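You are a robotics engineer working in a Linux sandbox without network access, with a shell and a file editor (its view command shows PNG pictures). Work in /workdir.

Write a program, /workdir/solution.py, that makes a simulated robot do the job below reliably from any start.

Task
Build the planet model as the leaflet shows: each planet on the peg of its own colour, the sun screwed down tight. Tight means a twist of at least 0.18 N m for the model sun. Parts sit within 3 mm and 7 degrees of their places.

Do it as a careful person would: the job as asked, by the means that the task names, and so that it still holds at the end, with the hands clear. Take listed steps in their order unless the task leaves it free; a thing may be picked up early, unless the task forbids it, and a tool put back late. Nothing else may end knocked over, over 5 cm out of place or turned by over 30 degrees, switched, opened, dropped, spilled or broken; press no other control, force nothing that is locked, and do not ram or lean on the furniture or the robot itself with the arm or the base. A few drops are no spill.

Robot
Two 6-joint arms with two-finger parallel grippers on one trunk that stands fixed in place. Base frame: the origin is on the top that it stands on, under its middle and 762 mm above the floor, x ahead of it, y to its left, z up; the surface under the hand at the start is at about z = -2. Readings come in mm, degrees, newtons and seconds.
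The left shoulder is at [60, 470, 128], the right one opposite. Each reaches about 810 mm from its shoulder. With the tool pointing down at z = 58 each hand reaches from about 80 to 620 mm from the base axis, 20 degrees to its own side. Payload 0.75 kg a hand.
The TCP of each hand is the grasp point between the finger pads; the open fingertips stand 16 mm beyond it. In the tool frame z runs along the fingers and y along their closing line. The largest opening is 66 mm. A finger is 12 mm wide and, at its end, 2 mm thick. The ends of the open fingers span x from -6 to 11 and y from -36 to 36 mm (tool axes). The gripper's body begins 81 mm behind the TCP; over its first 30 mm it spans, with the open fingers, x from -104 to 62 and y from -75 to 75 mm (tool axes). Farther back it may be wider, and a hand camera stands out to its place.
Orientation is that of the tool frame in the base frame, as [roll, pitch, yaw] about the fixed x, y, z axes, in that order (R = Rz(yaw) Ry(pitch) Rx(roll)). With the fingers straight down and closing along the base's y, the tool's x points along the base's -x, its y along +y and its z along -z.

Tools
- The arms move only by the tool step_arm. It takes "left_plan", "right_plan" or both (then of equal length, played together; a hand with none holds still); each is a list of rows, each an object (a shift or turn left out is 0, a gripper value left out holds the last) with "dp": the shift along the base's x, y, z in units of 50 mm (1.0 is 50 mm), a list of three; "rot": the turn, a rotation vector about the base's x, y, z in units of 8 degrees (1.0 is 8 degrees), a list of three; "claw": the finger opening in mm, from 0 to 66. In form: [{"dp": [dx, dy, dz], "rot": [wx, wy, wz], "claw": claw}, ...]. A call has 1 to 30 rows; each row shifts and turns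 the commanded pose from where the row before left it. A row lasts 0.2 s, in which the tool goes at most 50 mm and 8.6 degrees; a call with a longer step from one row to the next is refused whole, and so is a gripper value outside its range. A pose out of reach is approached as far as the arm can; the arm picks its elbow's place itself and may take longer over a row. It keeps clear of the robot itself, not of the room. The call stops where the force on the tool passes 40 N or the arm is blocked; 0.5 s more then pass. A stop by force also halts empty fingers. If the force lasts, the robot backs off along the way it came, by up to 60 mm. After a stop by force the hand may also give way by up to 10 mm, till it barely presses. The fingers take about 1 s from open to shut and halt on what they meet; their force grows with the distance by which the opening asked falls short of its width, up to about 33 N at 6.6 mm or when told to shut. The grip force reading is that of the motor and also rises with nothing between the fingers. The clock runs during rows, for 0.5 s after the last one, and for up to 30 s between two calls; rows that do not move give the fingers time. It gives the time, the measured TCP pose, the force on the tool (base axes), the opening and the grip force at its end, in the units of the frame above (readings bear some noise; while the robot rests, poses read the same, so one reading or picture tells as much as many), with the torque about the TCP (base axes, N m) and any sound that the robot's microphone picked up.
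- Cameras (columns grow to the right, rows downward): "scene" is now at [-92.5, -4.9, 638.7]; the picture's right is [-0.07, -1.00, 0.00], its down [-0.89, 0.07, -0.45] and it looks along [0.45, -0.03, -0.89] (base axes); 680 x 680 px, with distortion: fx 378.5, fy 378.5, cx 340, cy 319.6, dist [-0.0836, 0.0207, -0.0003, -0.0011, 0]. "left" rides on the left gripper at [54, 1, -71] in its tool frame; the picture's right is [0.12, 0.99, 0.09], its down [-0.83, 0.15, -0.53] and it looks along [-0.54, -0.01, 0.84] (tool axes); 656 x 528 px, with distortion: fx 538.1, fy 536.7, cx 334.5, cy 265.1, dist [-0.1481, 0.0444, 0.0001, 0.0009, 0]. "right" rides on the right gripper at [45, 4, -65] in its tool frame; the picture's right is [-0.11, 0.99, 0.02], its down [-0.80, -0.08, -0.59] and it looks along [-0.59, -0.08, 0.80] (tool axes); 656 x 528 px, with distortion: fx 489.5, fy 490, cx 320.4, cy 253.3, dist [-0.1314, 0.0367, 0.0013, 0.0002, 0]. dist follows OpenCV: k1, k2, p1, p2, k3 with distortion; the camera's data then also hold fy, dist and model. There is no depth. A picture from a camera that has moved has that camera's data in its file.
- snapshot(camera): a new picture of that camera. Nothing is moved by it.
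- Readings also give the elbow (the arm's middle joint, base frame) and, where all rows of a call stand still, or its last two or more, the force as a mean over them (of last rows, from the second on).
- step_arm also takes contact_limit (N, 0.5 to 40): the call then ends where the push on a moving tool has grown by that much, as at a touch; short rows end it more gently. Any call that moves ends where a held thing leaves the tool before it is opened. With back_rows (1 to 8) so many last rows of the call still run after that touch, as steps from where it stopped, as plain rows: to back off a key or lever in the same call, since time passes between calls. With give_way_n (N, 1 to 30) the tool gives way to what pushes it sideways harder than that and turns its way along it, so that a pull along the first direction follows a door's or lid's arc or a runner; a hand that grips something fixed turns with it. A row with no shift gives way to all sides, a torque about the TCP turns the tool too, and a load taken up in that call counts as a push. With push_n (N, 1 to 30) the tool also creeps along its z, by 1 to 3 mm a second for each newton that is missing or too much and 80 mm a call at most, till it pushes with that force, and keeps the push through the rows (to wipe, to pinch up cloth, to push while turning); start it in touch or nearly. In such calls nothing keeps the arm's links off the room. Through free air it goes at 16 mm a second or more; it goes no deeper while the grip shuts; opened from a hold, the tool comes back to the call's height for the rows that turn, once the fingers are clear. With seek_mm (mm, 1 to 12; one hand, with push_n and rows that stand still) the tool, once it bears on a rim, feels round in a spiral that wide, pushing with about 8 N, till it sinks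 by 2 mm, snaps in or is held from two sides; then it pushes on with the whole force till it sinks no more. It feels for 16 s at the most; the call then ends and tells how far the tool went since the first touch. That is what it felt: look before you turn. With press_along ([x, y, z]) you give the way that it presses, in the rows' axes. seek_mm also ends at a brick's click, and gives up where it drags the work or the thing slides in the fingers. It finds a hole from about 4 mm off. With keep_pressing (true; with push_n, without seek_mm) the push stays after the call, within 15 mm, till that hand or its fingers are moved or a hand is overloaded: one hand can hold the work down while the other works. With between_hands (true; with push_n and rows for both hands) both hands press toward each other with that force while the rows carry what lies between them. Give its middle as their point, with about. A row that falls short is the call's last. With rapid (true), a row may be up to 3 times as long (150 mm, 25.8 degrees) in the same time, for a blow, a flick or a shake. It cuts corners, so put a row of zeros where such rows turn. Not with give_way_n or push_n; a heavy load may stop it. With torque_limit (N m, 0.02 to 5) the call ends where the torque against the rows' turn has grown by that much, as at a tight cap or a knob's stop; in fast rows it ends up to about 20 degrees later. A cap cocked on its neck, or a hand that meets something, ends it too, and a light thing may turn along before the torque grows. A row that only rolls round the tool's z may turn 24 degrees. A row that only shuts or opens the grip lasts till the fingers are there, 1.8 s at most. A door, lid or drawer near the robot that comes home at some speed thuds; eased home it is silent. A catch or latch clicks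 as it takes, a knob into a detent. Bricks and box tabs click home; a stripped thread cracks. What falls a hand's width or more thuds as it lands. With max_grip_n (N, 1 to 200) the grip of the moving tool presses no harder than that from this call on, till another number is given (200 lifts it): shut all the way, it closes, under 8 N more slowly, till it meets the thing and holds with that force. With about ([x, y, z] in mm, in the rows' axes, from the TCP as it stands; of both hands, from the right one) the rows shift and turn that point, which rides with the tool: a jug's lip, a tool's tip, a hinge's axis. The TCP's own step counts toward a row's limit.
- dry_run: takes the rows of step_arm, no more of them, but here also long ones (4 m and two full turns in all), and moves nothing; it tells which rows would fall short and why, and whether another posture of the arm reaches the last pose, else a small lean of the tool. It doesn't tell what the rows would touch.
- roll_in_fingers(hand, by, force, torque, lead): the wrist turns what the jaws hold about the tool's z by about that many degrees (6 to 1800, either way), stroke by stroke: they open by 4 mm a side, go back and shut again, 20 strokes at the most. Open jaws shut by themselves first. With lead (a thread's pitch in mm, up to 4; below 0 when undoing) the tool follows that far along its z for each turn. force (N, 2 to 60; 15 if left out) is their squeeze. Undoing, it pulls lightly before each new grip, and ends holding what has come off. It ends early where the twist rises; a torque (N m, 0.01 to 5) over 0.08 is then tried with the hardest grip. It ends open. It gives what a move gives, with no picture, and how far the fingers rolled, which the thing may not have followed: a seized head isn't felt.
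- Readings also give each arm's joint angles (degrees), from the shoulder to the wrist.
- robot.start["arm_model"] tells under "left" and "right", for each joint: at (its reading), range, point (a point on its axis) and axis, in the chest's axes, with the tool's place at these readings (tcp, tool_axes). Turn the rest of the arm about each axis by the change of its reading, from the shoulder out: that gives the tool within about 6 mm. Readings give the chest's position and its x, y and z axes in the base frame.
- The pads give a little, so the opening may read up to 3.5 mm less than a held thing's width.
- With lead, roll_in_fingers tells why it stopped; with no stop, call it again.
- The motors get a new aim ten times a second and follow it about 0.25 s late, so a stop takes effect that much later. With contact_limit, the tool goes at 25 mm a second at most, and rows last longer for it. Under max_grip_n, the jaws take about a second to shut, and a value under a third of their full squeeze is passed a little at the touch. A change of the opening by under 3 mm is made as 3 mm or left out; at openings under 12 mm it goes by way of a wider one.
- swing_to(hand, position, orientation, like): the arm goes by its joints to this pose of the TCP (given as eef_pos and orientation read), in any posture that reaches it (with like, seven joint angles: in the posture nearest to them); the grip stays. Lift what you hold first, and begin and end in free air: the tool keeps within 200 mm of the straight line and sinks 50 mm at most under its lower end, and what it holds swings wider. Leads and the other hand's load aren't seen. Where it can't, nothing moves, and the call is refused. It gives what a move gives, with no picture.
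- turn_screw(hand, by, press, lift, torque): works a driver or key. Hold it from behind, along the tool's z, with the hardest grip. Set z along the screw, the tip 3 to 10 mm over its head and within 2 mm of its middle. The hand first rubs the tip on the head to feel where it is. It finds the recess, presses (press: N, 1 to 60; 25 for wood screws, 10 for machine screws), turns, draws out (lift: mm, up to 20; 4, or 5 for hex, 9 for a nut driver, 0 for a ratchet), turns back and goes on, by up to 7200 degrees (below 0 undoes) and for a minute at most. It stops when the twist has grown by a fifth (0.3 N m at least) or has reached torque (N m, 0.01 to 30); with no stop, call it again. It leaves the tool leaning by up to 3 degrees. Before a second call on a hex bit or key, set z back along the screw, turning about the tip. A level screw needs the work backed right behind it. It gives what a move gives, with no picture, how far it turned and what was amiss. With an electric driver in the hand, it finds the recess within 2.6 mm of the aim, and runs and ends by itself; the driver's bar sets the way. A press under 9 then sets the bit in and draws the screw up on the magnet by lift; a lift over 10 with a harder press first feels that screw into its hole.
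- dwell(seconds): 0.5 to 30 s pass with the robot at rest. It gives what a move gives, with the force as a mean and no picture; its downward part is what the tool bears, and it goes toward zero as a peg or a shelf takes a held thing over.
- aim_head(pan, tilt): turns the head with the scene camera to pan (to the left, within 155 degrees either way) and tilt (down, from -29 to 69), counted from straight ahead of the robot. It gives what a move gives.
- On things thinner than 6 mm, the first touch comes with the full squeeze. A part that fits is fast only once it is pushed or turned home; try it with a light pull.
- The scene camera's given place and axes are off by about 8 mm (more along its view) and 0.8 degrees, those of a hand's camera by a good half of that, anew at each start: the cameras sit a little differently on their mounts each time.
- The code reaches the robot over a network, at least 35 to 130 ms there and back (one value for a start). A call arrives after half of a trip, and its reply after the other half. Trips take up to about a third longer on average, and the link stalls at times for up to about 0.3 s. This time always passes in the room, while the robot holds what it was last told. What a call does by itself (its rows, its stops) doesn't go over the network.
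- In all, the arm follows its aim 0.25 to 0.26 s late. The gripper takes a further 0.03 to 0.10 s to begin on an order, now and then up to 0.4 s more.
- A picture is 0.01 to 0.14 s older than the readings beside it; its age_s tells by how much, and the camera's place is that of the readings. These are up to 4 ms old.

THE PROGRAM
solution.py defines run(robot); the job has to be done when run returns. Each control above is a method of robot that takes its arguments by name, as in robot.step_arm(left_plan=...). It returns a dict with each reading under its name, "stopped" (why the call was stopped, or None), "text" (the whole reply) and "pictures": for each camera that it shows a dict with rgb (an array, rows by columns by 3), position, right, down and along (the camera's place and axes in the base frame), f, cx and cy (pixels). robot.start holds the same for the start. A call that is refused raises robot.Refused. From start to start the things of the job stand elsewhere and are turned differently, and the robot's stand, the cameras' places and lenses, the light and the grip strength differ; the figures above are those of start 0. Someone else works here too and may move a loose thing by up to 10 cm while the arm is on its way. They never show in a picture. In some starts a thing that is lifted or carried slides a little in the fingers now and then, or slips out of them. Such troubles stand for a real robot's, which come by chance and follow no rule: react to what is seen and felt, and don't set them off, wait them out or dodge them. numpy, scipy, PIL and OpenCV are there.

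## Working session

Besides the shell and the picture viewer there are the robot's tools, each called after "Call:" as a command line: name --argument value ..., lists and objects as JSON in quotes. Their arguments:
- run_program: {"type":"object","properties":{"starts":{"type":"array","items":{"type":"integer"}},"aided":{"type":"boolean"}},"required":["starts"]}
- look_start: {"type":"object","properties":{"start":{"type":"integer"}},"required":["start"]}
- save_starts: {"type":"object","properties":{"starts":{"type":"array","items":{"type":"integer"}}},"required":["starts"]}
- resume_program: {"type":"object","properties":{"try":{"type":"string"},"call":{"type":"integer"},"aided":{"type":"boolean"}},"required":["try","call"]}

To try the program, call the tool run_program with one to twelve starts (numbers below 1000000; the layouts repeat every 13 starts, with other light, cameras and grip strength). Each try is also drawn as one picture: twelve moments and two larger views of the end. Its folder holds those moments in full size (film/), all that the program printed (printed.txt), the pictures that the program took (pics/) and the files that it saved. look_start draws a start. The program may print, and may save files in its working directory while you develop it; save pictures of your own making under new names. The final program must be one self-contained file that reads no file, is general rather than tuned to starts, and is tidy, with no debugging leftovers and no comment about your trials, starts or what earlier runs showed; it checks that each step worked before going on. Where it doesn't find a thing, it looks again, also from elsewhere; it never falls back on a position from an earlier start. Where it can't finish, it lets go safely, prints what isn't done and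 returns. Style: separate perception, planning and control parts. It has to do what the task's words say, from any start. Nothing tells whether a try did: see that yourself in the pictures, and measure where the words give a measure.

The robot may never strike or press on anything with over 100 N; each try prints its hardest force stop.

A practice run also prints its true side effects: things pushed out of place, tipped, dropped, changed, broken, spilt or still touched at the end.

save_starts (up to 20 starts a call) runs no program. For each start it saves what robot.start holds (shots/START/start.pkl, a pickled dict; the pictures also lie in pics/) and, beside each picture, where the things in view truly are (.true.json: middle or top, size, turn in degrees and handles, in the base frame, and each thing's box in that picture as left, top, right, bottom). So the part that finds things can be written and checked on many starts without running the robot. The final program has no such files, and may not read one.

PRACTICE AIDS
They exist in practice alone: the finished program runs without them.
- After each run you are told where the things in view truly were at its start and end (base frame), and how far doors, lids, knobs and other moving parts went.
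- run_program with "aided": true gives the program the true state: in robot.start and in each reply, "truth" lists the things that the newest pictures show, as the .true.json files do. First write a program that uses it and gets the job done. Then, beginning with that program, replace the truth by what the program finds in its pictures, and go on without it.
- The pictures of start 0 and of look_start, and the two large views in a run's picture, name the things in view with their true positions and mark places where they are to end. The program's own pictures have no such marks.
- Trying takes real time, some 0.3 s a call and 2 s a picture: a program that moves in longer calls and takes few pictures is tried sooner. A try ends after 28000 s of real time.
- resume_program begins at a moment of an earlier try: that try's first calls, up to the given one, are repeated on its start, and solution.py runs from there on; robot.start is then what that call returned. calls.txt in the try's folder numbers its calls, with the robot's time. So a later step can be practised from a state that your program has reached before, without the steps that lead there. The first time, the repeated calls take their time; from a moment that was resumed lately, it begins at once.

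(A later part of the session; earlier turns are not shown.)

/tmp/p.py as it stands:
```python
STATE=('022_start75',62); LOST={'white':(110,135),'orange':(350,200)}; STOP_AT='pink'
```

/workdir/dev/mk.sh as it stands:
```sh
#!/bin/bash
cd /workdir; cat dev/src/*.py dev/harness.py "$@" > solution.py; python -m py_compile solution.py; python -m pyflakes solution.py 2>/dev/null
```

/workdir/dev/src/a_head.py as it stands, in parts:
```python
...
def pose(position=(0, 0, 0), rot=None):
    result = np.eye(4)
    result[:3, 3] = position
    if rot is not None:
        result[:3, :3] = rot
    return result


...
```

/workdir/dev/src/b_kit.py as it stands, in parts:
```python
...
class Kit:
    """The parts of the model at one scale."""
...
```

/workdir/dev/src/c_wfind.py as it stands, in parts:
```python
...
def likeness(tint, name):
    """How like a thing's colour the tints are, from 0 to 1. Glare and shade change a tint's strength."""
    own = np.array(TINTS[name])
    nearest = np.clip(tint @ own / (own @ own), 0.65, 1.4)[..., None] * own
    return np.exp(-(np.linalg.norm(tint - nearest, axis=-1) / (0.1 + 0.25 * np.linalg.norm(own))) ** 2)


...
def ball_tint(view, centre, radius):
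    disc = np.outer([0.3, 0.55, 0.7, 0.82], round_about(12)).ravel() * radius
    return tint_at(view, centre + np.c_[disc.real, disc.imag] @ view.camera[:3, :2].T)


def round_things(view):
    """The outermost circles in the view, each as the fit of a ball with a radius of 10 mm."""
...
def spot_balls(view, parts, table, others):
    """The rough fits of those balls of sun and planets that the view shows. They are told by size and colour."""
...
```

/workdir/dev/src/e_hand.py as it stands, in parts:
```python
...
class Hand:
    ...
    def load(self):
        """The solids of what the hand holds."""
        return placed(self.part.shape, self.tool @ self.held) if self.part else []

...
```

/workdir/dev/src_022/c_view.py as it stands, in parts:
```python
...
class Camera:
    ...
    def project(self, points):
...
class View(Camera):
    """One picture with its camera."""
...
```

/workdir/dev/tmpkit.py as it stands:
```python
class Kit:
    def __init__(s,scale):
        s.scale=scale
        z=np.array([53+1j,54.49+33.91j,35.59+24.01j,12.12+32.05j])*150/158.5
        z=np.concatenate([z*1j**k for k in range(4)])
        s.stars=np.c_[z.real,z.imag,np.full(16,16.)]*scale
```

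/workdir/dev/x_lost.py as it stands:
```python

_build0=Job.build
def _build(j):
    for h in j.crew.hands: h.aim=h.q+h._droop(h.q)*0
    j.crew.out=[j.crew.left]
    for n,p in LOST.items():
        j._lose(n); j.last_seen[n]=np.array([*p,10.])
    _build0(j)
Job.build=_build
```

Call:
resume_program --try "023_start75" --call 113 --aided true

```text
start 75: the program ran to its end; ended at 515 s after 105 calls; force stops 0; side effects: none; picture: runs/027_start75/film.png
truly, at the start (base frame, mm): star base middle [331.0, -76.0, 31.0], turned -117.0 degrees; white orbit arm middle [234.0, 205.0, 17.0], turned 93.0 degrees; orange orbit arm middle [288.0, 227.0, 17.0], turned -81.0 degrees; pink orbit arm middle [353.0, 217.0, 17.0], turned -80.0 degrees; purple orbit arm middle [402.0, 239.0, 17.0], turned 93.0 degrees; planet mercury middle [244.0, -458.0, 11.0], turned -78.0 degrees; planet venus middle [322.0, -415.0, 12.0], turned -150.0 degrees; planet earth middle [318.0, -297.0, 13.0], turned -68.0 degrees; planet mars middle [383.0, -331.0, 12.0], turned 38.0 degrees; planet jupiter middle [329.0, -374.0, 20.0], turned 78.0 degrees; planet saturn middle [257.0, -366.0, 17.0], turned 36.0 degrees; planet uranus middle [223.0, -326.0, 15.0], turned 34.0 degrees; planet neptune middle [387.0, -268.0, 15.0], turned 97.0 degrees; planet ring middle [409.0, 127.0, 11.0], turned -78.0 degrees; model sun middle [387.0, -399.0, 30.0], turned -52.0 degrees; parts tray middle [319.0, 210.0, 2.0], turned -87.0 degrees
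truly, at the end (base frame, mm): star base middle [208.0, -19.0, 31.0], turned -132.0 degrees; white orbit arm middle [205.0, -23.0, 23.0], turned -131.0 degrees; orange orbit arm middle [203.0, -14.0, 35.0], turned 135.0 degrees; pink orbit arm middle [351.0, 217.0, 17.0], turned -66.0 degrees; purple orbit arm middle [406.0, 238.0, 17.0], turned 87.0 degrees; planet mercury middle [244.0, -458.0, 11.0], turned -78.0 degrees; planet venus middle [322.0, -415.0, 12.0], turned -150.0 degrees; planet earth middle [318.0, -297.0, 13.0], turned -68.0 degrees; planet mars middle [383.0, -331.0, 12.0], turned 38.0 degrees; planet jupiter middle [329.0, -374.0, 20.0], turned 78.0 degrees; planet saturn middle [257.0, -366.0, 17.0], turned 36.0 degrees; planet uranus middle [223.0, -326.0, 15.0], turned 34.0 degrees; planet neptune middle [387.0, -268.0, 15.0], turned 97.0 degrees; planet ring middle [409.0, 127.0, 11.0], turned -78.0 degrees; model sun middle [387.0, -399.0, 30.0], turned -52.0 degrees; parts tray middle [320.0, -366.0, -2.0], turned -72.0 degrees
truly, parts that move: motif dial turns from 0 (shut) to 70 (open) degrees: 0 at the start, 0 to 0 on the way, 0 at the end; motif press ram slides from 0 (shut) to 36 (open) mm: -0 at the start, -0 to -0 on the way, -0 at the end
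```

```bash
cd /workdir && cut -c1-170 runs/027_start75/dbg.txt | grep -vE "   model|fit model|   tray|   bring|   lower|fit held|fit loose" | head -50; echo "STATE=('022_start75',62); LOST={'white':(80,135)}; STOP_AT='orange'" > /tmp/p.py; dev/mk.sh dev/x_lost.py /tmp/p.py
```

```text
[0] resumed 62 109.4 212.7 280.4
[1] ===== white t 212.7 real 86 cpu 1
[3]   fit spot white [ 131.5  133.3   -9.2    1.1   -3.2 -131.3] 0.6 340
[3] 
[3] found white [131.5 133.3  -9.2] yaw -132.0 tilt [-1.8  2. ] <white [110, 135, 3] y-130 t0>
[3] plan left 2.2 0.0 h-42p3 h-46p0
[11] gripped 21.6 22.61
[13] deliver 0.2 0.0 h-46p1
[22] hover [ 0.37  0.08 58.66] aim [0. 0. 0.]
[28] lowered [ 0.2  -0.11 31.59] of 59.35 True
[35] wiggled [ 0.36 -0.23 -0.03] 3.03
[36] checked [ 0.36 -0.23 -0.03] 0.43
[41]   fit on seat white [ 0.  -0.3  0.3 -0.5 -0.7  3.4] 0.73 281
[41] RESULT white [0.2 0.2 0.3] yaw 3.4 tilt [ 0.2 -0.8] <white [205, -23, 23] y-131 t0> <base [208, -19, 31] y-132 t0>
[41] ===== orange t 301.7 real 209 cpu 36
[43]   fit spot pink [370.2 211.6   3.7  -0.8  -0.5 -70.3] 0.55 238
[43] 
[45]
[47]   fit spot orange [ 399.6  210.9   15.7   81.7 -113.9  -48. ] 0.6 295
[47]   fit spot purple [426.4 222.1   5.6  -0.6  -1.9  87.2] 0.67 241
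[47]  
[47] found orange [399.6 210.9  15.7] yaw -98.8 tilt [-41.7  10.2] <orange [369, 217, 11] y-105 t132>
[47] plan left 30.3 15 h-104p5 h-180p0
[55] gripped 4.6 11.15
[57] deliver 15.4 15 h-180p0
[69]   fit spot orange [  94.7  202.7   -9.9   -1.4   -2.8 -177.2] 0.61 337
[69] 
[69] found orange [ 94.7 202.7  -9.9] yaw -178.1 tilt [0.9 1.8] <orange [67, 206, 3] y-176 t0>
[69] plan left 2.5 0.0 h-88p2 h-136p-0
[77] gripped 21.6 22.61
[79] deliver 0.2 0.0 h-136p1
[88] hover [ 0.67  0.53 47.75] aim [0. 0. 0.]
[94] lowered [-0.1   0.43 22.38] of 48.04 True
[99] wiggled [-0.29  0.84 -1.3 ] 3.02
[100] checked [-0.29  0.84 -1.3 ] 2.75
[105]   fit on seat orange [-0.2 -0.1  0.2 -0.8  0.7 -0.1] 0.71 280
[105] RESULT orange [0.1 0.2 0.2] yaw -0.1 tilt [ 0.1 -1.1] <orange [203, -14, 35] y135 t0> <base [208, -19, 31] y-132 t0>
[105] ===== pink t 515.0 real 545 cpu 161
[105] END 515.0 real 545 cpu 161
```

Call:
resume_program --try "024_start75" --call 88 --aided true

```text
start 75: the program ran to its end; ended at 364 s after 79 calls; force stops 0; side effects: none; picture: runs/028_start75/film.png
truly, at the start (base frame, mm): star base middle [331.0, -76.0, 31.0], turned -117.0 degrees; white orbit arm middle [234.0, 205.0, 17.0], turned 93.0 degrees; orange orbit arm middle [288.0, 227.0, 17.0], turned -81.0 degrees; pink orbit arm middle [353.0, 217.0, 17.0], turned -80.0 degrees; purple orbit arm middle [402.0, 239.0, 17.0], turned 93.0 degrees; planet mercury middle [244.0, -458.0, 11.0], turned -78.0 degrees; planet venus middle [322.0, -415.0, 12.0], turned -150.0 degrees; planet earth middle [318.0, -297.0, 13.0], turned -68.0 degrees; planet mars middle [383.0, -331.0, 12.0], turned 38.0 degrees; planet jupiter middle [329.0, -374.0, 20.0], turned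 78.0 degrees; planet saturn middle [257.0, -366.0, 17.0], turned 36.0 degrees; planet uranus middle [223.0, -326.0, 15.0], turned 34.0 degrees; planet neptune middle [387.0, -268.0, 15.0], turned 97.0 degrees; planet ring middle [409.0, 127.0, 11.0], turned -78.0 degrees; model sun middle [387.0, -399.0, 30.0], turned -52.0 degrees; parts tray middle [319.0, 210.0, 2.0], turned -87.0 degrees
truly, at the end (base frame, mm): star base middle [209.0, -21.0, 31.0], turned -132.0 degrees; white orbit arm middle [205.0, -24.0, 23.0], turned -134.0 degrees; orange orbit arm middle [288.0, 227.0, 17.0], turned -81.0 degrees; pink orbit arm middle [353.0, 217.0, 17.0], turned -80.0 degrees; purple orbit arm middle [402.0, 239.0, 17.0], turned 93.0 degrees; planet mercury middle [244.0, -458.0, 11.0], turned -78.0 degrees; planet venus middle [322.0, -415.0, 12.0], turned -150.0 degrees; planet earth middle [318.0, -297.0, 13.0], turned -68.0 degrees; planet mars middle [383.0, -331.0, 12.0], turned 38.0 degrees; planet jupiter middle [329.0, -374.0, 20.0], turned 78.0 degrees; planet saturn middle [257.0, -366.0, 17.0], turned 36.0 degrees; planet uranus middle [223.0, -326.0, 15.0], turned 34.0 degrees; planet neptune middle [387.0, -268.0, 15.0], turned 97.0 degrees; planet ring middle [409.0, 127.0, 11.0], turned -78.0 degrees; model sun middle [387.0, -399.0, 30.0], turned -52.0 degrees; parts tray middle [320.0, -366.0, -2.0], turned -72.0 degrees
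Trying again: the fingers did not get hold of the white.
Trying again: the left hand fell short of its goal.
```

```bash
cd /workdir && cut -c1-200 runs/028_start75/dbg.txt | grep -vE "   model|fit model|   tray|   lower|fit held|fit loose" | head -40; cat > /tmp/t.py <<'E'
import pickle,numpy as np,sys
np.set_printoptions(precision=1,suppress=True,linewidth=200)
run,side,name,a,b=sys.argv[1:6]
L=pickle.load(open(f'/workdir/runs/{run}/log.pkl','rb'))['log']
for i in range(int(a)-1,int(b)):
    c=L[i]; r=c['reply']
    t=[(t['centre'],t['yaw'],t['tilt']) for t in r.get('truth',[]) if name in t['name']]
    if c['call']=='snapshot': print(i+1,'snap',t); continue
    print(i+1,len(c['args'].get(side+'_plan',[])),r[side+'_eef_pos'],r[side+'_joint angles'],r[side+'_force'],r[side+'_gripper_width'],t)
E
cp /tmp/t.py dev/calls.py; python dev/calls.py 028_start75 left white 4 18
```

```text
[0] resumed 62 109.4 158.2 465.0
[1] ===== white t 158.2 real 46 cpu 1
[3]   fit spot white [ 34.4  50.7   3.  -89.2  19.5 -18.5] 0.61 301
[3] 
[3] found white [34.4 50.7  3. ] yaw -23.9 tilt [23.5 52.2] <white [27, 60, 3] y-22 t90>
[3] plan left 20.6 15 h156p15 h180p-0
[8]   ROBOT step_arm ["left hand out of reach, approached as far as the arm can: row 4 (row 4: the arm would meet the robot's body; short by 16.0 mm and 1.0 degrees)"]
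[9]   ROBOT step_arm ["left hand out of reach, approached as far as the arm can: row 1 (row 1: the arm would meet the robot's body; short by 4.0 mm and 0.0 degrees)"]
[9]    bring [ -1.59  -1.81 -14.73]
[10]   ROBOT step_arm ["left hand out of reach, approached as far as the arm can: row 1 (row 1: the arm would meet the robot's body; short by 4.0 mm and 0.0 degrees)"]
[10]    bring [ -1.76  -2.19 -17.7 ]
[11] gripped 0.0 11.15
[12] TROUBLE the fingers did not get hold of the white
[15] TROUBLE the left hand fell short of its goal
[19] found model [222.7 -27.1  -7.3] yaw -135.8 tilt [-0.  0.] <base [208, -20, 31] y-132 t0>
[21]   fit spot white [ 34.4  50.1   2.2 -89.2  19.1 -18.6] 0.62 328
[21] 
[21] found white [34.4 50.1  2.2] yaw -24.0 tilt [23.3 52.3] <white [27, 60, 3] y-22 t90>
[21] plan left 22.2 15 h-24p-12 h0p-12
[27]    bring [ 0.34 -0.5   0.04]
[28]    bring [-0.62 -0.15  0.69]
[29] gripped 4.6 11.15
[31] deliver 15.3 15 h1p-5
[44]   fit spot white [ 94.  199.5  -9.4  -2.2   0.1   1.6] 0.7 335
[44] 
[44] found white [ 94.  199.5  -9.4] yaw 1.6 tilt [0.1 2.3] <white [78, 204, 3] y3 t0>
[44] plan left 3.9 0.0 h-88p2 h134p-0
[50]    bring [ 0.54 -0.94  0.67]
[51]    bring [ 0.71 -0.42  0.26]
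[52] gripped 21.6 22.61
[54] deliver 1.2 0.0 h135p-1
[59]    bring [ 0.28 -0.1   1.09]
[60]    bring [ 0.01  0.61 -0.71]
[61]    bring [ 0.11 -0.25 -0.75]
[61] hover [-0.09 -0.26 60.1 ] aim [0. 0. 0.]
[73] lowered [ 0.76  0.82 -0.51] of 59.35 True
[74] checked [ 0.76  0.82 -0.51] 0.17
[79]   fit on seat white [-0.2 -0.1  0.3  0.6  0.7  0.6] 0.75 280
[79] RESULT white [ 0.2 -0.1  0.3] yaw 0.6 tilt [-0.1  0.9] <white [205, -24, 23] y-134 t0> <base [209, -21, 31] y-132 t0>
[79] ===== orange t 363.5 real 352 cpu 97
4 21 [143.0, 11.9, 101.7] [72.6, 24.8, 0.0, 81.1, 17.2, 76.6, -137.5] [-0.8, 2.4, -0.4] 27.0 [([27.0, 60.0, 3.0], -22.0, 90)]
5 snap [([27.0, 60.0, 3.0], -22.0, 90)]
6 7 [91.7, 25.7, 47.2] [78.2, 24.0, 0.0, 93.7, 19.5, 63.8, -136.1] [0.8, -3.2, -2.0] 27.0 [([27.0, 60.0, 3.0], -22.0, 90)]
7 snap [([27.0, 60.0, 3.0], -22.0, 90)]
8 6 [66.9, 35.2, 34.8] [81.4, 23.1, 0.0, 98.0, 19.6, 60.0, -134.0] [0.5, -3.3, -1.0] 27.0 [([27.0, 60.0, 3.0], -22.0, 90)]
9 7 [66.9, 35.2, 34.8] [81.4, 23.1, 0.0, 98.0, 19.6, 60.0, -134.0] [1.2, -3.2, -1.0] 27.0 [([27.0, 60.0, 3.0], -22.0, 90)]
10 8 [66.9, 35.2, 34.8] [81.4, 23.1, 0.0, 98.0, 19.6, 60.0, -134.0] [1.5, -3.6, -0.6] 27.0 [([27.0, 60.0, 3.0], -22.0, 90)]
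11 3 [66.0, 35.4, 34.7] [81.5, 23.1, 0.0, 98.1, 19.6, 59.9, -133.5] [0.8, -2.1, -1.4] 0.0 [([27.0, 60.0, 3.0], -22.0, 90)]
12 3 [66.1, 35.5, 34.6] [81.5, 23.1, 0.0, 98.1, 19.6, 59.9, -133.5] [-0.4, -1.6, -1.3] 27.0 [([27.0, 60.0, 3.0], -22.0, 90)]
13 3 [66.1, 35.7, 34.6] [81.5, 23.1, 0.0, 98.1, 19.5, 59.9, -133.5] [1.2, -2.0, -2.0] 35.0 [([27.0, 60.0, 3.0], -22.0, 90)]
14 11 [68.0, 32.1, 186.0] [81.5, 13.9, 0.0, 81.4, 16.6, 83.3, -125.6] [-0.6, -0.2, -1.5] 35.0 [([27.0, 60.0, 3.0], -22.0, 90)]
15 22 [183.0, 29.6, 213.4] [74.4, 29.9, 0.0, 50.4, 0.1, 111.2, 1.4] [-2.0, 4.6, -1.4] 65.9 [([27.0, 60.0, 3.0], -22.0, 90)]
16 3 [183.0, 29.6, 213.4] [74.4, 29.9, 0.0, 50.4, 0.1, 111.2, 1.4] [-1.5, 4.3, -2.2] 65.9 [([27.0, 60.0, 3.0], -22.0, 90)]
17 2 [183.5, 28.8, 218.0] [74.4, 29.9, 0.0, 49.4, 0.0, 111.5, 1.6] [-0.4, 2.6, -1.7] 65.9 [([27.0, 60.0, 3.0], -22.0, 90)]
18 4 [183.3, 31.1, 208.2] [73.9, 27.9, 0.0, 54.4, 0.9, 107.6, 2.1] [2.4, -5.3, 1.3] 65.9 [([27.0, 60.0, 3.0], -22.0, 90)]
```

```bash
cd /workdir && cp -r dev/src dev/src_028 && python dev/release.py && wc -l solution.py && grep -nE "dbg|note\(|truth|open\(" solution.py | head; cat dev/release.py
```

```text
undefined set()
unused set()
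unused attrs set()
in sample {'self'}
2435 lines
2435 solution.py
import ast,glob,re,subprocess,sys
src=''.join(open(f).read() for f in sorted(glob.glob('/workdir/dev/src/*.py')))
lines=src.split('\n'); drop=set()
for n in ast.walk(ast.parse(src)):
    if isinstance(n,ast.Expr) and isinstance(n.value,ast.Call) and getattr(n.value.func,'id','') in ('dbg','note'):
        drop|=set(range(n.lineno-1,n.end_lineno))
out='\n'.join(l for i,l in enumerate(lines) if i not in drop)
out=re.sub(r'\n{4,}','\n\n\n',out)
out=re.sub(r'([^\n=])\n{1,2}(# (?:====.*\n# [A-Z]|----))',r'\1\n\n\n\2',out)
open(sys.argv[1] if len(sys.argv)>1 else '/workdir/solution.py','w').write(out)
tree=ast.parse(out)
import builtins
bound={n.id for n in ast.walk(tree) if isinstance(n,ast.Name) and not isinstance(n.ctx,ast.Load)}|{n.name for n in ast.walk(tree) if isinstance(n,(ast.FunctionDef,ast.ClassDef,ast.ExceptHandler))}|{n.arg for n in ast.walk(tree) if isinstance(n,ast.arg)}|{(a.asname or a.name) for n in ast.walk(tree) if isinstance(n,(ast.Import,ast.ImportFrom)) for a in n.names}
used={n.id for n in ast.walk(tree) if isinstance(n,ast.Name) and isinstance(n.ctx,ast.Load)}
attrs={n.attr for n in ast.walk(tree) if isinstance(n,ast.Attribute) and isinstance(n.ctx,ast.Load)}
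print('undefined',used-bound-set(dir(builtins))); print('unused',bound-used-attrs-{'_',None,'__init__','run'})
print('unused attrs',{n.attr for n in ast.walk(tree) if isinstance(n,ast.Attribute)}-attrs)
for f in ast.walk(tree):
    if isinstance(f,ast.FunctionDef):
        u={n.id for n in ast.walk(f) if isinstance(n,ast.Name) and isinstance(n.ctx,ast.Load)}
        b={n.id for n in ast.walk(f) if isinstance(n,ast.Name) and isinstance(n.ctx,ast.Store)}|{a.arg for a in f.args.args}
        if b-u-{'_'}: print('in',f.name,b-u-{'_'})
for i,l in enumerate(out.split('\n')):
    if len(l)>120: print('long',i+1,l)
print(out.count('\n'),'lines')
```

Call:
run_program --starts '[101,102,103,104]'

```text
start 101: the program ran to its end; ended at 1037 s after 600 calls; force stops 0; side effects: none; picture: runs/029_start101/film.png
truly, at the start (base frame, mm): star base middle [331.0, -76.0, 31.0], turned -117.0 degrees; white orbit arm middle [234.0, 205.0, 17.0], turned 93.0 degrees; orange orbit arm middle [288.0, 227.0, 17.0], turned -81.0 degrees; pink orbit arm middle [353.0, 217.0, 17.0], turned -80.0 degrees; purple orbit arm middle [402.0, 239.0, 17.0], turned 93.0 degrees; planet mercury middle [244.0, -458.0, 11.0], turned -78.0 degrees; planet venus middle [322.0, -415.0, 12.0], turned -150.0 degrees; planet earth middle [318.0, -297.0, 13.0], turned -68.0 degrees; planet mars middle [383.0, -331.0, 12.0], turned 38.0 degrees; planet jupiter middle [329.0, -374.0, 20.0], turned 78.0 degrees; planet saturn middle [257.0, -366.0, 17.0], turned 36.0 degrees; planet uranus middle [223.0, -326.0, 15.0], turned 34.0 degrees; planet neptune middle [387.0, -268.0, 15.0], turned 97.0 degrees; planet ring middle [409.0, 127.0, 11.0], turned -78.0 degrees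; model sun middle [387.0, -399.0, 30.0], turned -52.0 degrees; crank sharpener middle [533.0, 428.0, 53.0], turned -83.0 degrees
truly, at the end (base frame, mm): star base middle [215.0, -32.0, 31.0], turned -113.0 degrees; white orbit arm middle [213.0, -36.0, 23.0], turned -115.0 degrees; orange orbit arm middle [208.0, -29.0, 35.0], turned 156.0 degrees; pink orbit arm middle [217.0, -38.0, 46.0], turned -70.0 degrees; purple orbit arm middle [219.0, -30.0, 57.0], turned 22.0 degrees; planet mercury middle [180.0, -46.0, 72.0], turned -80.0 degrees; planet venus middle [259.0, -15.0, 74.0], turned 175.0 degrees; planet earth middle [197.0, 17.0, 63.0], turned -126.0 degrees; planet mars middle [237.0, -93.0, 62.0], turned 59.0 degrees; planet jupiter middle [281.0, -62.0, 59.0], turned 117.0 degrees; planet saturn middle [136.0, 4.0, 55.0], turned 149.0 degrees; planet uranus middle [253.0, 48.0, 43.0], turned 60.0 degrees; planet neptune middle [173.0, -121.0, 42.0], turned 147.0 degrees; planet ring middle [136.0, 4.0, 61.0], turned -88.0 degrees; model sun middle [215.0, -32.0, 91.0], turned -94.0 degrees; blunt pencil middle [296.0, 425.0, -4.0], turned 93.0 degrees
truly, parts that move: motif dial turns from 0 (shut) to 70 (open) degrees: 0 at the start, 0 to 0 on the way, 0 at the end
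The sun is tight at 0.34 N m.
Trying again: stopped in row 5 (left hand): the held thing left the tool; the commanded pose is now the measured one.
The planet model is built.

start 102: the program ran to its end; ended at 1177 s after 670 calls; force stops 0; side effects: none; picture: runs/029_start102/film.png
truly, at the start (base frame, mm): star base middle [350.0, -88.0, 31.0], turned -97.0 degrees; white orbit arm middle [241.0, 149.0, 15.0], turned 99.0 degrees; orange orbit arm middle [297.0, 183.0, 15.0], turned 96.0 degrees; pink orbit arm middle [367.0, 174.0, 15.0], turned 85.0 degrees; purple orbit arm middle [418.0, 180.0, 15.0], turned -107.0 degrees; planet mercury middle [405.0, -318.0, 11.0], turned 13.0 degrees; planet venus middle [244.0, -272.0, 12.0], turned -96.0 degrees; planet earth middle [357.0, -393.0, 13.0], turned -121.0 degrees; planet mars middle [291.0, -405.0, 12.0], turned 32.0 degrees; planet jupiter middle [358.0, -327.0, 20.0], turned -135.0 degrees; planet saturn middle [260.0, -355.0, 17.0], turned 166.0 degrees; planet uranus middle [421.0, -235.0, 15.0], turned 115.0 degrees; planet neptune middle [332.0, -270.0, 15.0], turned 89.0 degrees; planet ring middle [406.0, 76.0, 9.0], turned 76.0 degrees; model sun middle [433.0, -378.0, 30.0], turned 93.0 degrees; wooden star middle [353.0, 538.0, -6.0], turned 147.0 degrees
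truly, at the end (base frame, mm): star base middle [237.0, -63.0, 31.0], turned -135.0 degrees; white orbit arm middle [234.0, -67.0, 24.0], turned -136.0 degrees; orange orbit arm middle [232.0, -58.0, 35.0], turned 135.0 degrees; pink orbit arm middle [238.0, -69.0, 47.0], turned -90.0 degrees; purple orbit arm middle [242.0, -63.0, 59.0], turned 0.0 degrees; planet mercury middle [198.0, -63.0, 74.0], turned 12.0 degrees; planet venus middle [286.0, -63.0, 76.0], turned 43.0 degrees; planet earth middle [237.0, -9.0, 64.0], turned -166.0 degrees; planet mars middle [238.0, -129.0, 63.0], turned 76.0 degrees; planet jupiter middle [289.0, -116.0, 60.0], turned -105.0 degrees; planet saturn middle [175.0, 1.0, 57.0], turned -101.0 degrees; planet uranus middle [303.0, 1.0, 44.0], turned 175.0 degrees; planet neptune middle [164.0, -134.0, 43.0], turned 119.0 degrees; planet ring middle [175.0, 1.0, 62.0], turned 151.0 degrees; model sun middle [237.0, -63.0, 94.0], turned -76.0 degrees; blunt pencil middle [316.0, 406.0, -5.0], turned 90.0 degrees
truly, parts that move: motif dial turns from 0 (shut) to 70 (open) degrees: 70 at the start, 70 to 70 on the way, 70 at the end; bead heat press switch slides from 0 (shut) to 14 (open) mm: 0 at the start, 0 to 0 on the way, 0 at the end
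The sun is tight at 0.43 N m.
Trying again: the venus has swung between the fingers.
Trying again: the venus is not as it was.
The planet model is built.

start 103: the program ran to its end; ended at 2958 s after 990 calls; force stops 0; side effects: none; picture: runs/029_start103/film.png
truly, at the start (base frame, mm): star base middle [367.0, -35.0, 37.0], turned -110.0 degrees; white orbit arm middle [264.0, 198.0, 20.0], turned 78.0 degrees; orange orbit arm middle [315.0, 220.0, 20.0], turned -102.0 degrees; pink orbit arm middle [363.0, 236.0, 20.0], turned -98.0 degrees; purple orbit arm middle [414.0, 256.0, 20.0], turned 78.0 degrees; planet mercury middle [257.0, -278.0, 16.0], turned -66.0 degrees; planet venus middle [339.0, -247.0, 18.0], turned 102.0 degrees; planet earth middle [396.0, -341.0, 19.0], turned -78.0 degrees; planet mars middle [337.0, -393.0, 17.0], turned -14.0 degrees; planet jupiter middle [336.0, -344.0, 26.0], turned -153.0 degrees; planet saturn middle [251.0, -341.0, 22.0], turned -158.0 degrees; planet uranus middle [421.0, -245.0, 21.0], turned 43.0 degrees; planet neptune middle [263.0, -426.0, 21.0], turned 16.0 degrees; planet ring middle [421.0, 126.0, 15.0], turned 71.0 degrees; model sun middle [426.0, -390.0, 36.0], turned 79.0 degrees; parts tray middle [335.0, 212.0, 7.0], turned -89.0 degrees
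truly, at the end (base frame, mm): star base middle [230.0, -14.0, 37.0], turned -136.0 degrees; white orbit arm middle [226.0, -17.0, 29.0], turned -138.0 degrees; orange orbit arm middle [224.0, -8.0, 41.0], turned 132.0 degrees; pink orbit arm middle [229.0, -20.0, 52.0], turned -93.0 degrees; purple orbit arm middle [234.0, -14.0, 63.0], turned -3.0 degrees; planet mercury middle [257.0, -278.0, 16.0], turned -66.0 degrees; planet venus middle [339.0, -247.0, 18.0], turned 102.0 degrees; planet earth middle [396.0, -341.0, 19.0], turned -78.0 degrees; planet mars middle [337.0, -393.0, 17.0], turned -14.0 degrees; planet jupiter middle [336.0, -344.0, 26.0], turned -153.0 degrees; planet saturn middle [251.0, -341.0, 22.0], turned -158.0 degrees; planet uranus middle [421.0, -245.0, 21.0], turned 43.0 degrees; planet neptune middle [263.0, -426.0, 21.0], turned 16.0 degrees; planet ring middle [421.0, 126.0, 15.0], turned 71.0 degrees; model sun middle [426.0, -390.0, 36.0], turned 79.0 degrees; blunt pencil middle [321.0, 428.0, 2.0], turned 91.0 degrees
truly, parts that move: motif dial turns from 0 (shut) to 70 (open) degrees: 70 at the start, 70 to 70 on the way, 70 at the end
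Trying again: the sun is nowhere to be seen.
Trying again: the sun is nowhere to be seen.
Trying again: the sun is nowhere to be seen.
Trying again: the sun is nowhere to be seen.
Trying again: the sun is nowhere to be seen.
Trying again: the sun is nowhere to be seen.
Trying again: the sun is nowhere to be seen.
Trying again: the sun is nowhere to be seen.
Trying again: the sun is nowhere to be seen.
Not done: sun, mercury, venus, earth, mars, jupiter, saturn, uranus, neptune, ring.

start 104: the program ran to its end; ended at 1644 s after 799 calls; force stops 0; side effects: none; picture: runs/029_start104/film.png
truly, at the start (base frame, mm): star base middle [290.0, -23.0, 39.0], turned -55.0 degrees; white orbit arm middle [214.0, 232.0, 22.0], turned 89.0 degrees; orange orbit arm middle [263.0, 261.0, 22.0], turned -86.0 degrees; pink orbit arm middle [311.0, 263.0, 22.0], turned 89.0 degrees; purple orbit arm middle [381.0, 286.0, 22.0], turned 90.0 degrees; planet mercury middle [186.0, -267.0, 18.0], turned 18.0 degrees; planet venus middle [280.0, -408.0, 20.0], turned -91.0 degrees; planet earth middle [222.0, -387.0, 20.0], turned -110.0 degrees; planet mars middle [342.0, -284.0, 19.0], turned -68.0 degrees; planet jupiter middle [288.0, -314.0, 27.0], turned 134.0 degrees; planet saturn middle [189.0, -333.0, 24.0], turned 173.0 degrees; planet uranus middle [272.0, -227.0, 23.0], turned 22.0 degrees; planet neptune middle [339.0, -209.0, 22.0], turned 119.0 degrees; planet ring middle [377.0, 175.0, 16.0], turned -79.0 degrees; model sun middle [365.0, -386.0, 38.0], turned 50.0 degrees; parts tray middle [291.0, 253.0, 8.0], turned -86.0 degrees
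truly, at the end (base frame, mm): star base middle [252.0, -4.0, 39.0], turned -111.0 degrees; white orbit arm middle [250.0, -9.0, 31.0], turned -111.0 degrees; orange orbit arm middle [244.0, -1.0, 43.0], turned 157.0 degrees; pink orbit arm middle [254.0, -10.0, 55.0], turned -68.0 degrees; purple orbit arm middle [256.0, -2.0, 66.0], turned 28.0 degrees; planet mercury middle [217.0, -23.0, 82.0], turned 16.0 degrees; planet venus middle [295.0, 19.0, 84.0], turned -18.0 degrees; planet earth middle [231.0, 47.0, 72.0], turned -73.0 degrees; planet mars middle [277.0, -66.0, 71.0], turned -77.0 degrees; planet jupiter middle [321.0, -33.0, 68.0], turned 140.0 degrees; planet saturn middle [168.0, 31.0, 64.0], turned -112.0 degrees; planet uranus middle [285.0, 82.0, 51.0], turned 2.0 degrees; planet neptune middle [215.0, -100.0, 51.0], turned 98.0 degrees; planet ring middle [169.0, 31.0, 70.0], turned 48.0 degrees; model sun middle [252.0, -4.0, 102.0], turned 93.0 degrees; blunt pencil middle [276.0, 450.0, 2.0], turned 92.0 degrees
Trying again: stopped in row 17 (left hand): the held thing left the tool; the commanded pose is now the measured one.
Trying again: the sun is not as it was.
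The sun is tight at 0.38 N m.
Trying again: the venus is not as it was.
Trying again: stopped in row 6 (right hand): the held thing left the tool; the commanded pose is now the measured one.
Trying again: the right hand has met something.
Trying again: the right hand has met something.
Trying again: the right hand has met something.
Trying again: the right hand has met something.
Trying again: the right hand has met something.
Trying again: the right hand has met something.
Trying again: the right hand has met something.
The planet model is built.
```

```bash
cd /workdir; ls runs/029_start103 runs/029_start103/pics | head -60 | tr '\n' ' '; cat dev/src/c_view.py | sed -n 1,150p
```

```text
runs/029_start103: calls.txt film film.png pics printed.txt solution.py  runs/029_start103/pics: 000_left.json 000_left.png 000_right.json 000_right.png 000_scene.json 000_scene.png 004_scene.json 004_scene.png 007_right.json 007_right.png 009_right.json 009_right.png 012_right.json 012_right.png 014_right.json 014_right.png 017_right.json 017_right.png 019_right.json 019_right.png 021_right.json 021_right.png 024_right.json 024_right.png 026_right.json 026_right.png 042_right.json 042_right.png 044_right.json 044_right.png 047_right.json 047_right.png 049_right.json 049_right.png 052_right.json 052_right.png 055_right.json 055_right.png 059_left.json 059_left.png 061_left.json 061_left.png 064_left.json 064_left.png 066_left.json 066_left.png 069_left.json 069_left.png 071_left.json 071_left.png 073_left.json # ======================================================================================
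# Perception
# ======================================================================================

class Camera:
    """A camera at one pose; that of a hand knows where the fingers are in its picture."""

    def __init__(self, picture, camera=None, tool=None, opening=None):
        self.matrix = np.array([[picture['f'], 0, picture['cx']],
                                [0, picture.get('fy', picture['f']), picture['cy']], [0, 0, 1.0]])
        self.distortion = np.array(picture.get('dist', np.zeros(5)), float)
        self.camera = stated_pose(picture) if camera is None else camera
        self.tool, self.opening = tool, opening
        self.free = np.ones(np.shape(picture['rgb'])[:2], np.uint8)
        if tool is not None:
            self._mask_fingers()

    @property
    def eye(self):
        return self.camera[:3, 3]

    def _mask_fingers(self):
        for side in (-1, 1):
            sections = [finger_section(z, side, self.opening, 0.7) for z in np.linspace(FINGER_TIP + 0.7, -50, 12)]
            for near, far in zip(sections, sections[1:]):
                corners = self.project(carry(self.tool, np.vstack([near, far])))
                cv2.fillConvexPoly(self.free, cv2.convexHull(np.round(corners).astype(np.int32)), 0)
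        self.free = cv2.erode(self.free, np.ones((5, 5), np.uint8))

    def project(self, points):
        local = (np.atleast_2d(points) - self.eye) @ self.camera[:3, :3]
        x, y = (local[:, :2] / np.maximum(local[:, 2:], 1.0)).T
        k1, k2, p1, p2, k3 = self.distortion
        r2 = np.minimum(x * x + y * y, 3.0)
        radial = 1 + r2 * (k1 + r2 * (k2 + r2 * k3))
        bent = np.c_[x * radial + 2 * p1 * x * y + p2 * (r2 + 2 * x * x),
                     y * radial + 2 * p2 * x * y + p1 * (r2 + 2 * y * y)]
        pixels = bent * np.diag(self.matrix)[:2] + self.matrix[:2, 2]
        pixels[local[:, 2] < 1.0] = -1e4
        return np.clip(pixels, -1e4, 1e4)

    def rays(self, pixels):
        flat = cv2.undistortPointsIter(np.array(pixels, float).reshape(-1, 1, 2), self.matrix, self.distortion,
                                       None, None, (cv2.TERM_CRITERIA_COUNT, 20, 0)).reshape(-1, 2)
        return unit(np.c_[flat, np.ones(len(flat))] @ self.camera[:3, :3].T)

    def on_plane(self, pixels, height):
        rays = self.rays(pixels)
        return self.eye + rays * ((height - self.eye[2]) / np.minimum(rays[:, 2:], -0.02))

    def pixel_size(self, point):
        """How many mm a pixel spans at a point."""
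        return np.linalg.norm(point - self.eye, axis=-1) / self.matrix[0, 0]

    def frames(self, pixels, border=3):
        """Which pixels lie in the picture."""
        return np.all((pixels >= border) & (pixels < np.array(self.free.shape[::-1]) - border - 1), axis=1)

    def shows(self, pixels):
        """Which pixels lie in the picture and off the fingers."""
        u, v = np.clip(np.round(pixels), 0, np.array(self.free.shape[::-1]) - 1).astype(int).T
        return self.frames(pixels) & (self.free[v, u] > 0)

    def sees(self, points):
        """Which points lie in the picture and not behind a finger."""
        pixels = self.project(points)
        between = self.tool is not None and np.abs(carry(inverse(self.tool), points)[:, 1]) < self.opening / 2 - 1
        return self.shows(pixels) | (self.frames(pixels) & between)

    def pixel_rates(self, points, origin):
        """How the points' pixels change with a twist about origin: an array of n x 2 x 6."""
        here = self.project(points)
        by_shift = np.stack([(self.project(points + 0.01 * axis) - here) / 0.01 for axis in np.eye(3)], axis=2)
        return np.concatenate([by_shift, np.cross((points - origin)[:, None, :], by_shift)], axis=2)


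class View(Camera):
    """One picture with its camera."""

    OPPONENTS = np.float32([[0.12, 0.23, 0.04], [0.45, -0.55, 0.1], [0.25, 0.4, -0.65]])

    def __init__(self, picture, camera=None, tool=None, opening=None):
        super().__init__(picture, camera, tool, opening)
        self.rgb = np.asarray(picture['rgb'], np.uint8)
        self.features = cv2.GaussianBlur(self.rgb @ self.OPPONENTS.T, (0, 0), 0.9)

    @cached_property
    def tint(self):
        """Each pixel's colour against that of the wood in the picture, which takes out the camera's colour cast."""
        logs = np.log(cv2.GaussianBlur(self.rgb.astype(np.float32), (0, 0), 0.8) + 12)
        chroma = logs[..., ::2] - logs[..., 1:2]
        wood = (self.free > 0) & (chroma[..., 0] > chroma[..., 1] + 0.05) & (self.rgb[..., 1] > 60)
        return chroma - np.median(chroma[wood], axis=0) if wood.any() else chroma

    @cached_property
    def edges(self):
        return edge_field(self.features)

    def sample(self, image, pixels):
        """The image's values at an array of pixels with two leading axes."""
        pixels = np.asarray(pixels, np.float32)
        return cv2.remap(image, pixels[..., 0], pixels[..., 1], cv2.INTER_LINEAR, borderMode=cv2.BORDER_REPLICATE)


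def stated_pose(picture):
    u, _, v = np.linalg.svd(np.c_[picture['right'], picture['down'], picture['along']])
    return pose(picture['position'], u @ v)


def doubled(directions):
    """Directions, given as complex numbers, as pairs in which opposite directions are the same."""
    square = directions ** 2
    return np.stack([square.real, square.imag], axis=-1).astype(np.float32)


def edge_field(features):
    """The doubled direction across the edge at each pixel; its length nears 1 on clear edges."""
    field = doubled(cv2.Sobel(features, -1, 1, 0) + 1j * cv2.Sobel(features, -1, 0, 1)).sum(axis=2) / 64
    return field / (np.linalg.norm(field, axis=2, keepdims=True) + 2.0)


# ---- The stars on the base -----------------------------------------------------------

def blueness(rgb):
    red, _, blue = np.moveaxis(cv2.GaussianBlur(rgb.astype(np.float32), (0, 0), 0.8), 2, 0)
    return (blue - red) / (blue + red + 10)


def star_spots(view):
    """Light spots wholly surrounded by something bluer, as rows of column, row and area.

    Glare bleaches the base, so several levels of blueness are tried.
    """
    tint = blueness(view.rgb)
    rows, columns = tint.shape
    taken = np.zeros(tint.shape, bool)
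    spots = []
    for level in (0.12, 0.2, 0.04, -0.04, -0.12):
        blue = tint > level
        _, labels, boxes, _ = cv2.connectedComponentsWithStats((~blue).astype(np.uint8))
        for index in np.flatnonzero((boxes[:, 4] >= 8) & (boxes[:, 4] <= 9000)):
            left, top, width, height, _ = boxes[index]
            if min(left, top, columns - left - width, rows - top - height) < 4:
                continue
            window = np.s_[top - 4:top + height + 4, left - 4:left + width + 4]
            spot = (labels[window] == index).astype(np.uint8)
            near = cv2.dilate(spot, np.ones((5, 5))) > 0
            around = (cv2.dilate(spot, np.ones((9, 9))) > 0) & ~near & blue[window]
            if taken[window][spot > 0].any() or not around.any():
                continue
```

```bash
cd /workdir && cat runs/029_start103/pics/044_right.json; cat > /tmp/v.py <<'E'
import cv2,sys,glob,numpy as np
run=sys.argv[1]; ims=[]
for n in sys.argv[2:]:
    f=glob.glob(f'/workdir/runs/{run}/pics/{int(n):03d}_*.png')[0]
    im=cv2.resize(cv2.imread(f),(440,354),interpolation=cv2.INTER_AREA)[::-1,::-1].copy(); cv2.putText(im,n,(3,14),0,0.5,(0,255,255),1); ims.append(im)
while len(ims)%3: ims.append(ims[0]*0)
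cv2.imwrite('/tmp/a.png',np.vstack([np.hstack(ims[i:i+3]) for i in range(0,len(ims),3)]))
E
cp /tmp/v.py dev/pics.py; ls runs/029_start103/pics | grep right.png | sed -n 12,30p | tr '\n' ' '
```

```text
{"position": [270.8, -328.7, 314.8], "right": [-0.0723, 0.9974, -0.0027], "down": [0.9409, 0.069, 0.3316], "along": [0.3309, 0.0215, -0.9435], "f": 511.3, "cx": 312.4, "cy": 255.7, "fy": 509.1, "dist": [-0.1173, 0.0256, 0.0012, 0.0006, 0], "model": "radial", "age_s": 0.031}044_right.png 047_right.png 049_right.png 052_right.png 055_right.png 1001_right.png 1003_right.png 1005_right.png 1007_right.png 1009_right.png 1011_right.png 1013_right.png 1015_right.png 1017_right.png 1019_right.png 1021_right.png 1025_right.png 1028_right.png 1030_right.png 
```

```bash
cd /workdir && ls runs/029_start103/pics | grep right.png | sort -n | sed -n 17,22p | tr '\n' ' '; python dev/pics.py 029_start103 44 47 49 52 $(ls runs/029_start103/pics | grep right.png | sort -n | sed -n 17,21p | cut -d_ -f1)
```

```text
235_right.png 237_right.png 240_right.png 242_right.png 244_right.png 246_right.png 
```

View /tmp/a.png

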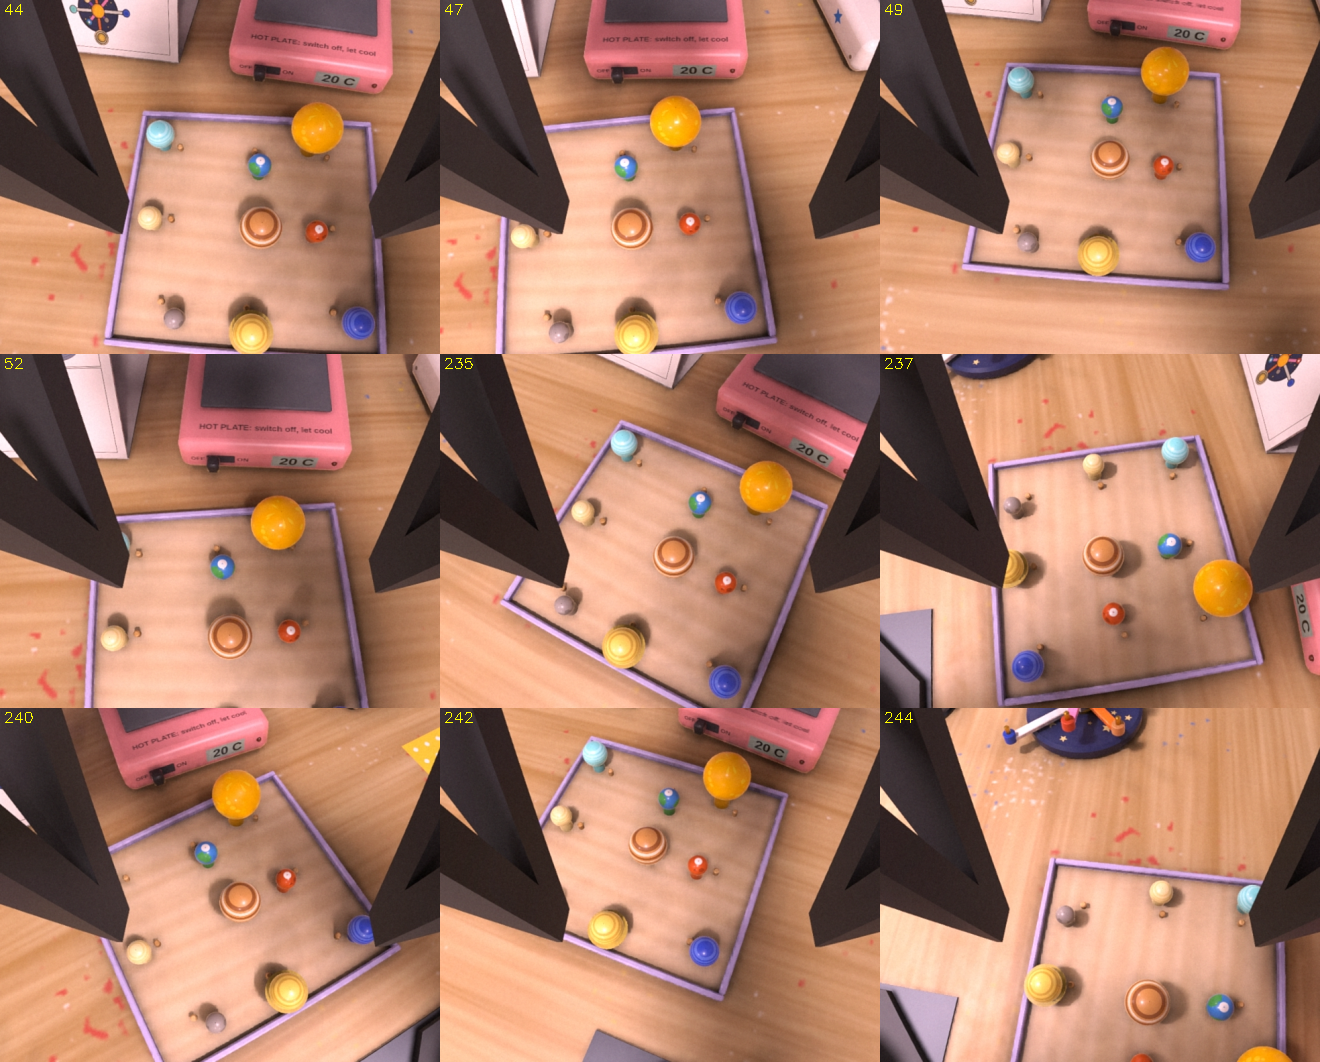

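```bash
cd /workdir && cat >> dev/ld.py <<'E'
import json
def pic_view(run,n,opening=66):
    f=glob.glob(f'/workdir/runs/{run}/pics/{int(n):03d}_*.png')[0]; p=json.load(open(f[:-3]+'json')); p['rgb']=cv2.imread(f)[...,::-1].copy()
    v=View(p); v.index=n; return v
E
cat > /tmp/t.py <<'E'
exec(open('/workdir/dev/ld.py').read())
kit=Kit(1.0); parts=[p for p in kit.parts.values() if p.kind=='globe']
for n in (44,49,235):
    v=pic_view('029_start103',n)
    for fit in round_things(v):
        t=ball_tint(v,fit.pose[:3,3],10); px=v.project(fit.pose[:3,3])[0].astype(int)
        l={p.name:round(float(likeness(t,p.name)),2) for p in parts if likeness(t,p.name)>0.02}
        print(n,px,round(fit.support,2),t,v.rgb[px[1]+5,px[0]+5],l)
    print(list(spot_balls(v,parts,0,[])))
E
python /tmp/t.py; ls shots | wc -l; ls dev
```

```text
44 [182 336] 0.99 [ 0.13 -1.83] [252 159  10] {'sun': 0.05}
44 [267 186] 0.86 [ 0.14 -0.24] [242 152  94] {'saturn': 0.62, 'jupiter': 0.93, 'mars': 0.29, 'venus': 0.02, 'sun': 0.33}
44 [281  31] 0.88 [-0.07 -0.47] [252 208 100] {'saturn': 0.87, 'sun': 0.65}
44 [121  45] 1.0 [-0.32  0.88] [ 53  60 154] {'neptune': 0.97, 'earth': 0.04}
44 [416 327] 0.96 [-0.52  0.24] [161 221 236] {'neptune': 0.2, 'uranus': 0.98, 'earth': 0.86}
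44 [268 280] 0.87 [-0.65  0.37] [192 202 238] {'neptune': 0.15, 'uranus': 0.81, 'earth': 0.92}
44 [432 202] 0.92 [-0.17 -0.08] [250 220 171] {'neptune': 0.03, 'uranus': 0.32, 'saturn': 0.16, 'jupiter': 0.05, 'earth': 0.11, 'venus': 0.29, 'mercury': 0.08, 'sun': 0.05}
44 [182 182] 0.98 [ 0.57 -0.37] [176  66  36] {'mars': 0.53, 'sun': 0.09}
44 [395  52] 0.85 [-0.1   0.19] [178 143 141] {'neptune': 0.26, 'uranus': 0.4, 'earth': 0.32, 'mercury': 0.98}
44 [503 471] 0.82 [-0.02 -0.17] [153 103  57] {'uranus': 0.04, 'saturn': 0.62, 'jupiter': 0.56, 'mars': 0.08, 'venus': 0.65, 'mercury': 0.03, 'sun': 0.18}
44 [393  73] 0.6 [ 0.01 -0.03] [144 101  78] {'neptune': 0.03, 'uranus': 0.09, 'saturn': 0.17, 'jupiter': 0.51, 'mars': 0.1, 'earth': 0.04, 'venus': 0.92, 'mercury': 0.41, 'sun': 0.05}
['neptune', 'mercury', 'saturn', 'uranus', 'earth', 'mars', 'venus']
49 [230 421] 0.96 [ 0.14 -1.77] [228 141  12] {'sun': 0.09}
49 [329 147] 0.9 [-0.08 -0.42] [252 222 119] {'saturn': 0.85, 'sun': 0.56}
49 [312 287] 0.85 [ 0.14 -0.21] [253 163 109] {'saturn': 0.54, 'jupiter': 0.98, 'mars': 0.33, 'venus': 0.04, 'sun': 0.27}
49 [178 158] 1.0 [-0.35  0.91] [ 57  66 176] {'neptune': 0.98, 'earth': 0.03}
49 [445 407] 0.94 [-0.51  0.27] [148 202 214] {'neptune': 0.24, 'uranus': 0.94, 'earth': 0.91}
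49 [309 367] 0.78 [-0.67  0.38] [151 163 207] {'neptune': 0.13, 'uranus': 0.79, 'earth': 0.9}
49 [464 298] 0.74 [-0.15 -0.05] [252 229 187] {'neptune': 0.04, 'uranus': 0.34, 'saturn': 0.14, 'jupiter': 0.08, 'earth': 0.12, 'venus': 0.38, 'mercury': 0.18, 'sun': 0.04}
49 [232 280] 1.0 [ 0.58 -0.34] [216 112  86] {'mars': 0.66, 'sun': 0.07}
49 [433 165] 0.48 [-0.09  0.21] [183 146 148] {'neptune': 0.3, 'uranus': 0.34, 'earth': 0.31, 'mercury': 1.0}
['neptune', 'saturn', 'uranus', 'jupiter', 'earth', 'mercury', 'mars', 'venus']
235 [169 329] 1.0 [ 0.13 -1.78] [248 158  14] {'sun': 0.07}
235 [381  91] 0.95 [-0.06 -0.45] [255 220 112] {'saturn': 0.91, 'sun': 0.66}
235 [306 223] 0.77 [ 0.14 -0.21] [250 165 111] {'saturn': 0.55, 'jupiter': 0.98, 'mars': 0.33, 'venus': 0.04, 'sun': 0.28}
235 [230  38] 1.0 [-0.33  0.89] [ 56  62 164] {'neptune': 0.97, 'earth': 0.03}
235 [380 394] 0.9 [-0.5   0.24] [181 242 252] {'neptune': 0.22, 'uranus': 0.97, 'earth': 0.88}
235 [268 305] 0.78 [-0.66  0.41] [158 180 231] {'neptune': 0.15, 'uranus': 0.67, 'earth': 0.95}
235 [229 186] 0.96 [ 0.59 -0.38] [212 112  89] {'mars': 0.51, 'sun': 0.08}
235 [442 292] 0.77 [-0.16 -0.07] [255 239 193] {'neptune': 0.03, 'uranus': 0.32, 'saturn': 0.16, 'jupiter': 0.07, 'earth': 0.11, 'venus': 0.37, 'mercury': 0.13, 'sun': 0.04}
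235 [466 153] 0.53 [-0.07  0.18] [179 145 146] {'neptune': 0.23, 'uranus': 0.33, 'earth': 0.25, 'venus': 0.03, 'mercury': 1.0}
['neptune', 'saturn', 'uranus', 'earth', 'mars', 'venus']
13
ba.py
calls.py
cmd.py
crop.py
d.sh
dims.py
e1.py
e2.py
e3.py
e4.py
e5.py
e6.py
ed.py
fits.py
harness.py
j1.py
k1.py
kin.py
lag.py
lag2.py
ld.py
mk.sh
mont.py
pics.py
play.py
play2.py
r.sh
release.py
replay.py
s.sh
simnudge.py
small.py
src
src_014
src_020
src_022
src_028
src_old
t_arm.py
t_arm2.py
t_arm3.py
t_find.py
t_find2.py
t_flip.py
tmpkit.py
vis.py
x_drop.py
x_dropf.py
x_flip.py
x_lost.py
xlib.py
```

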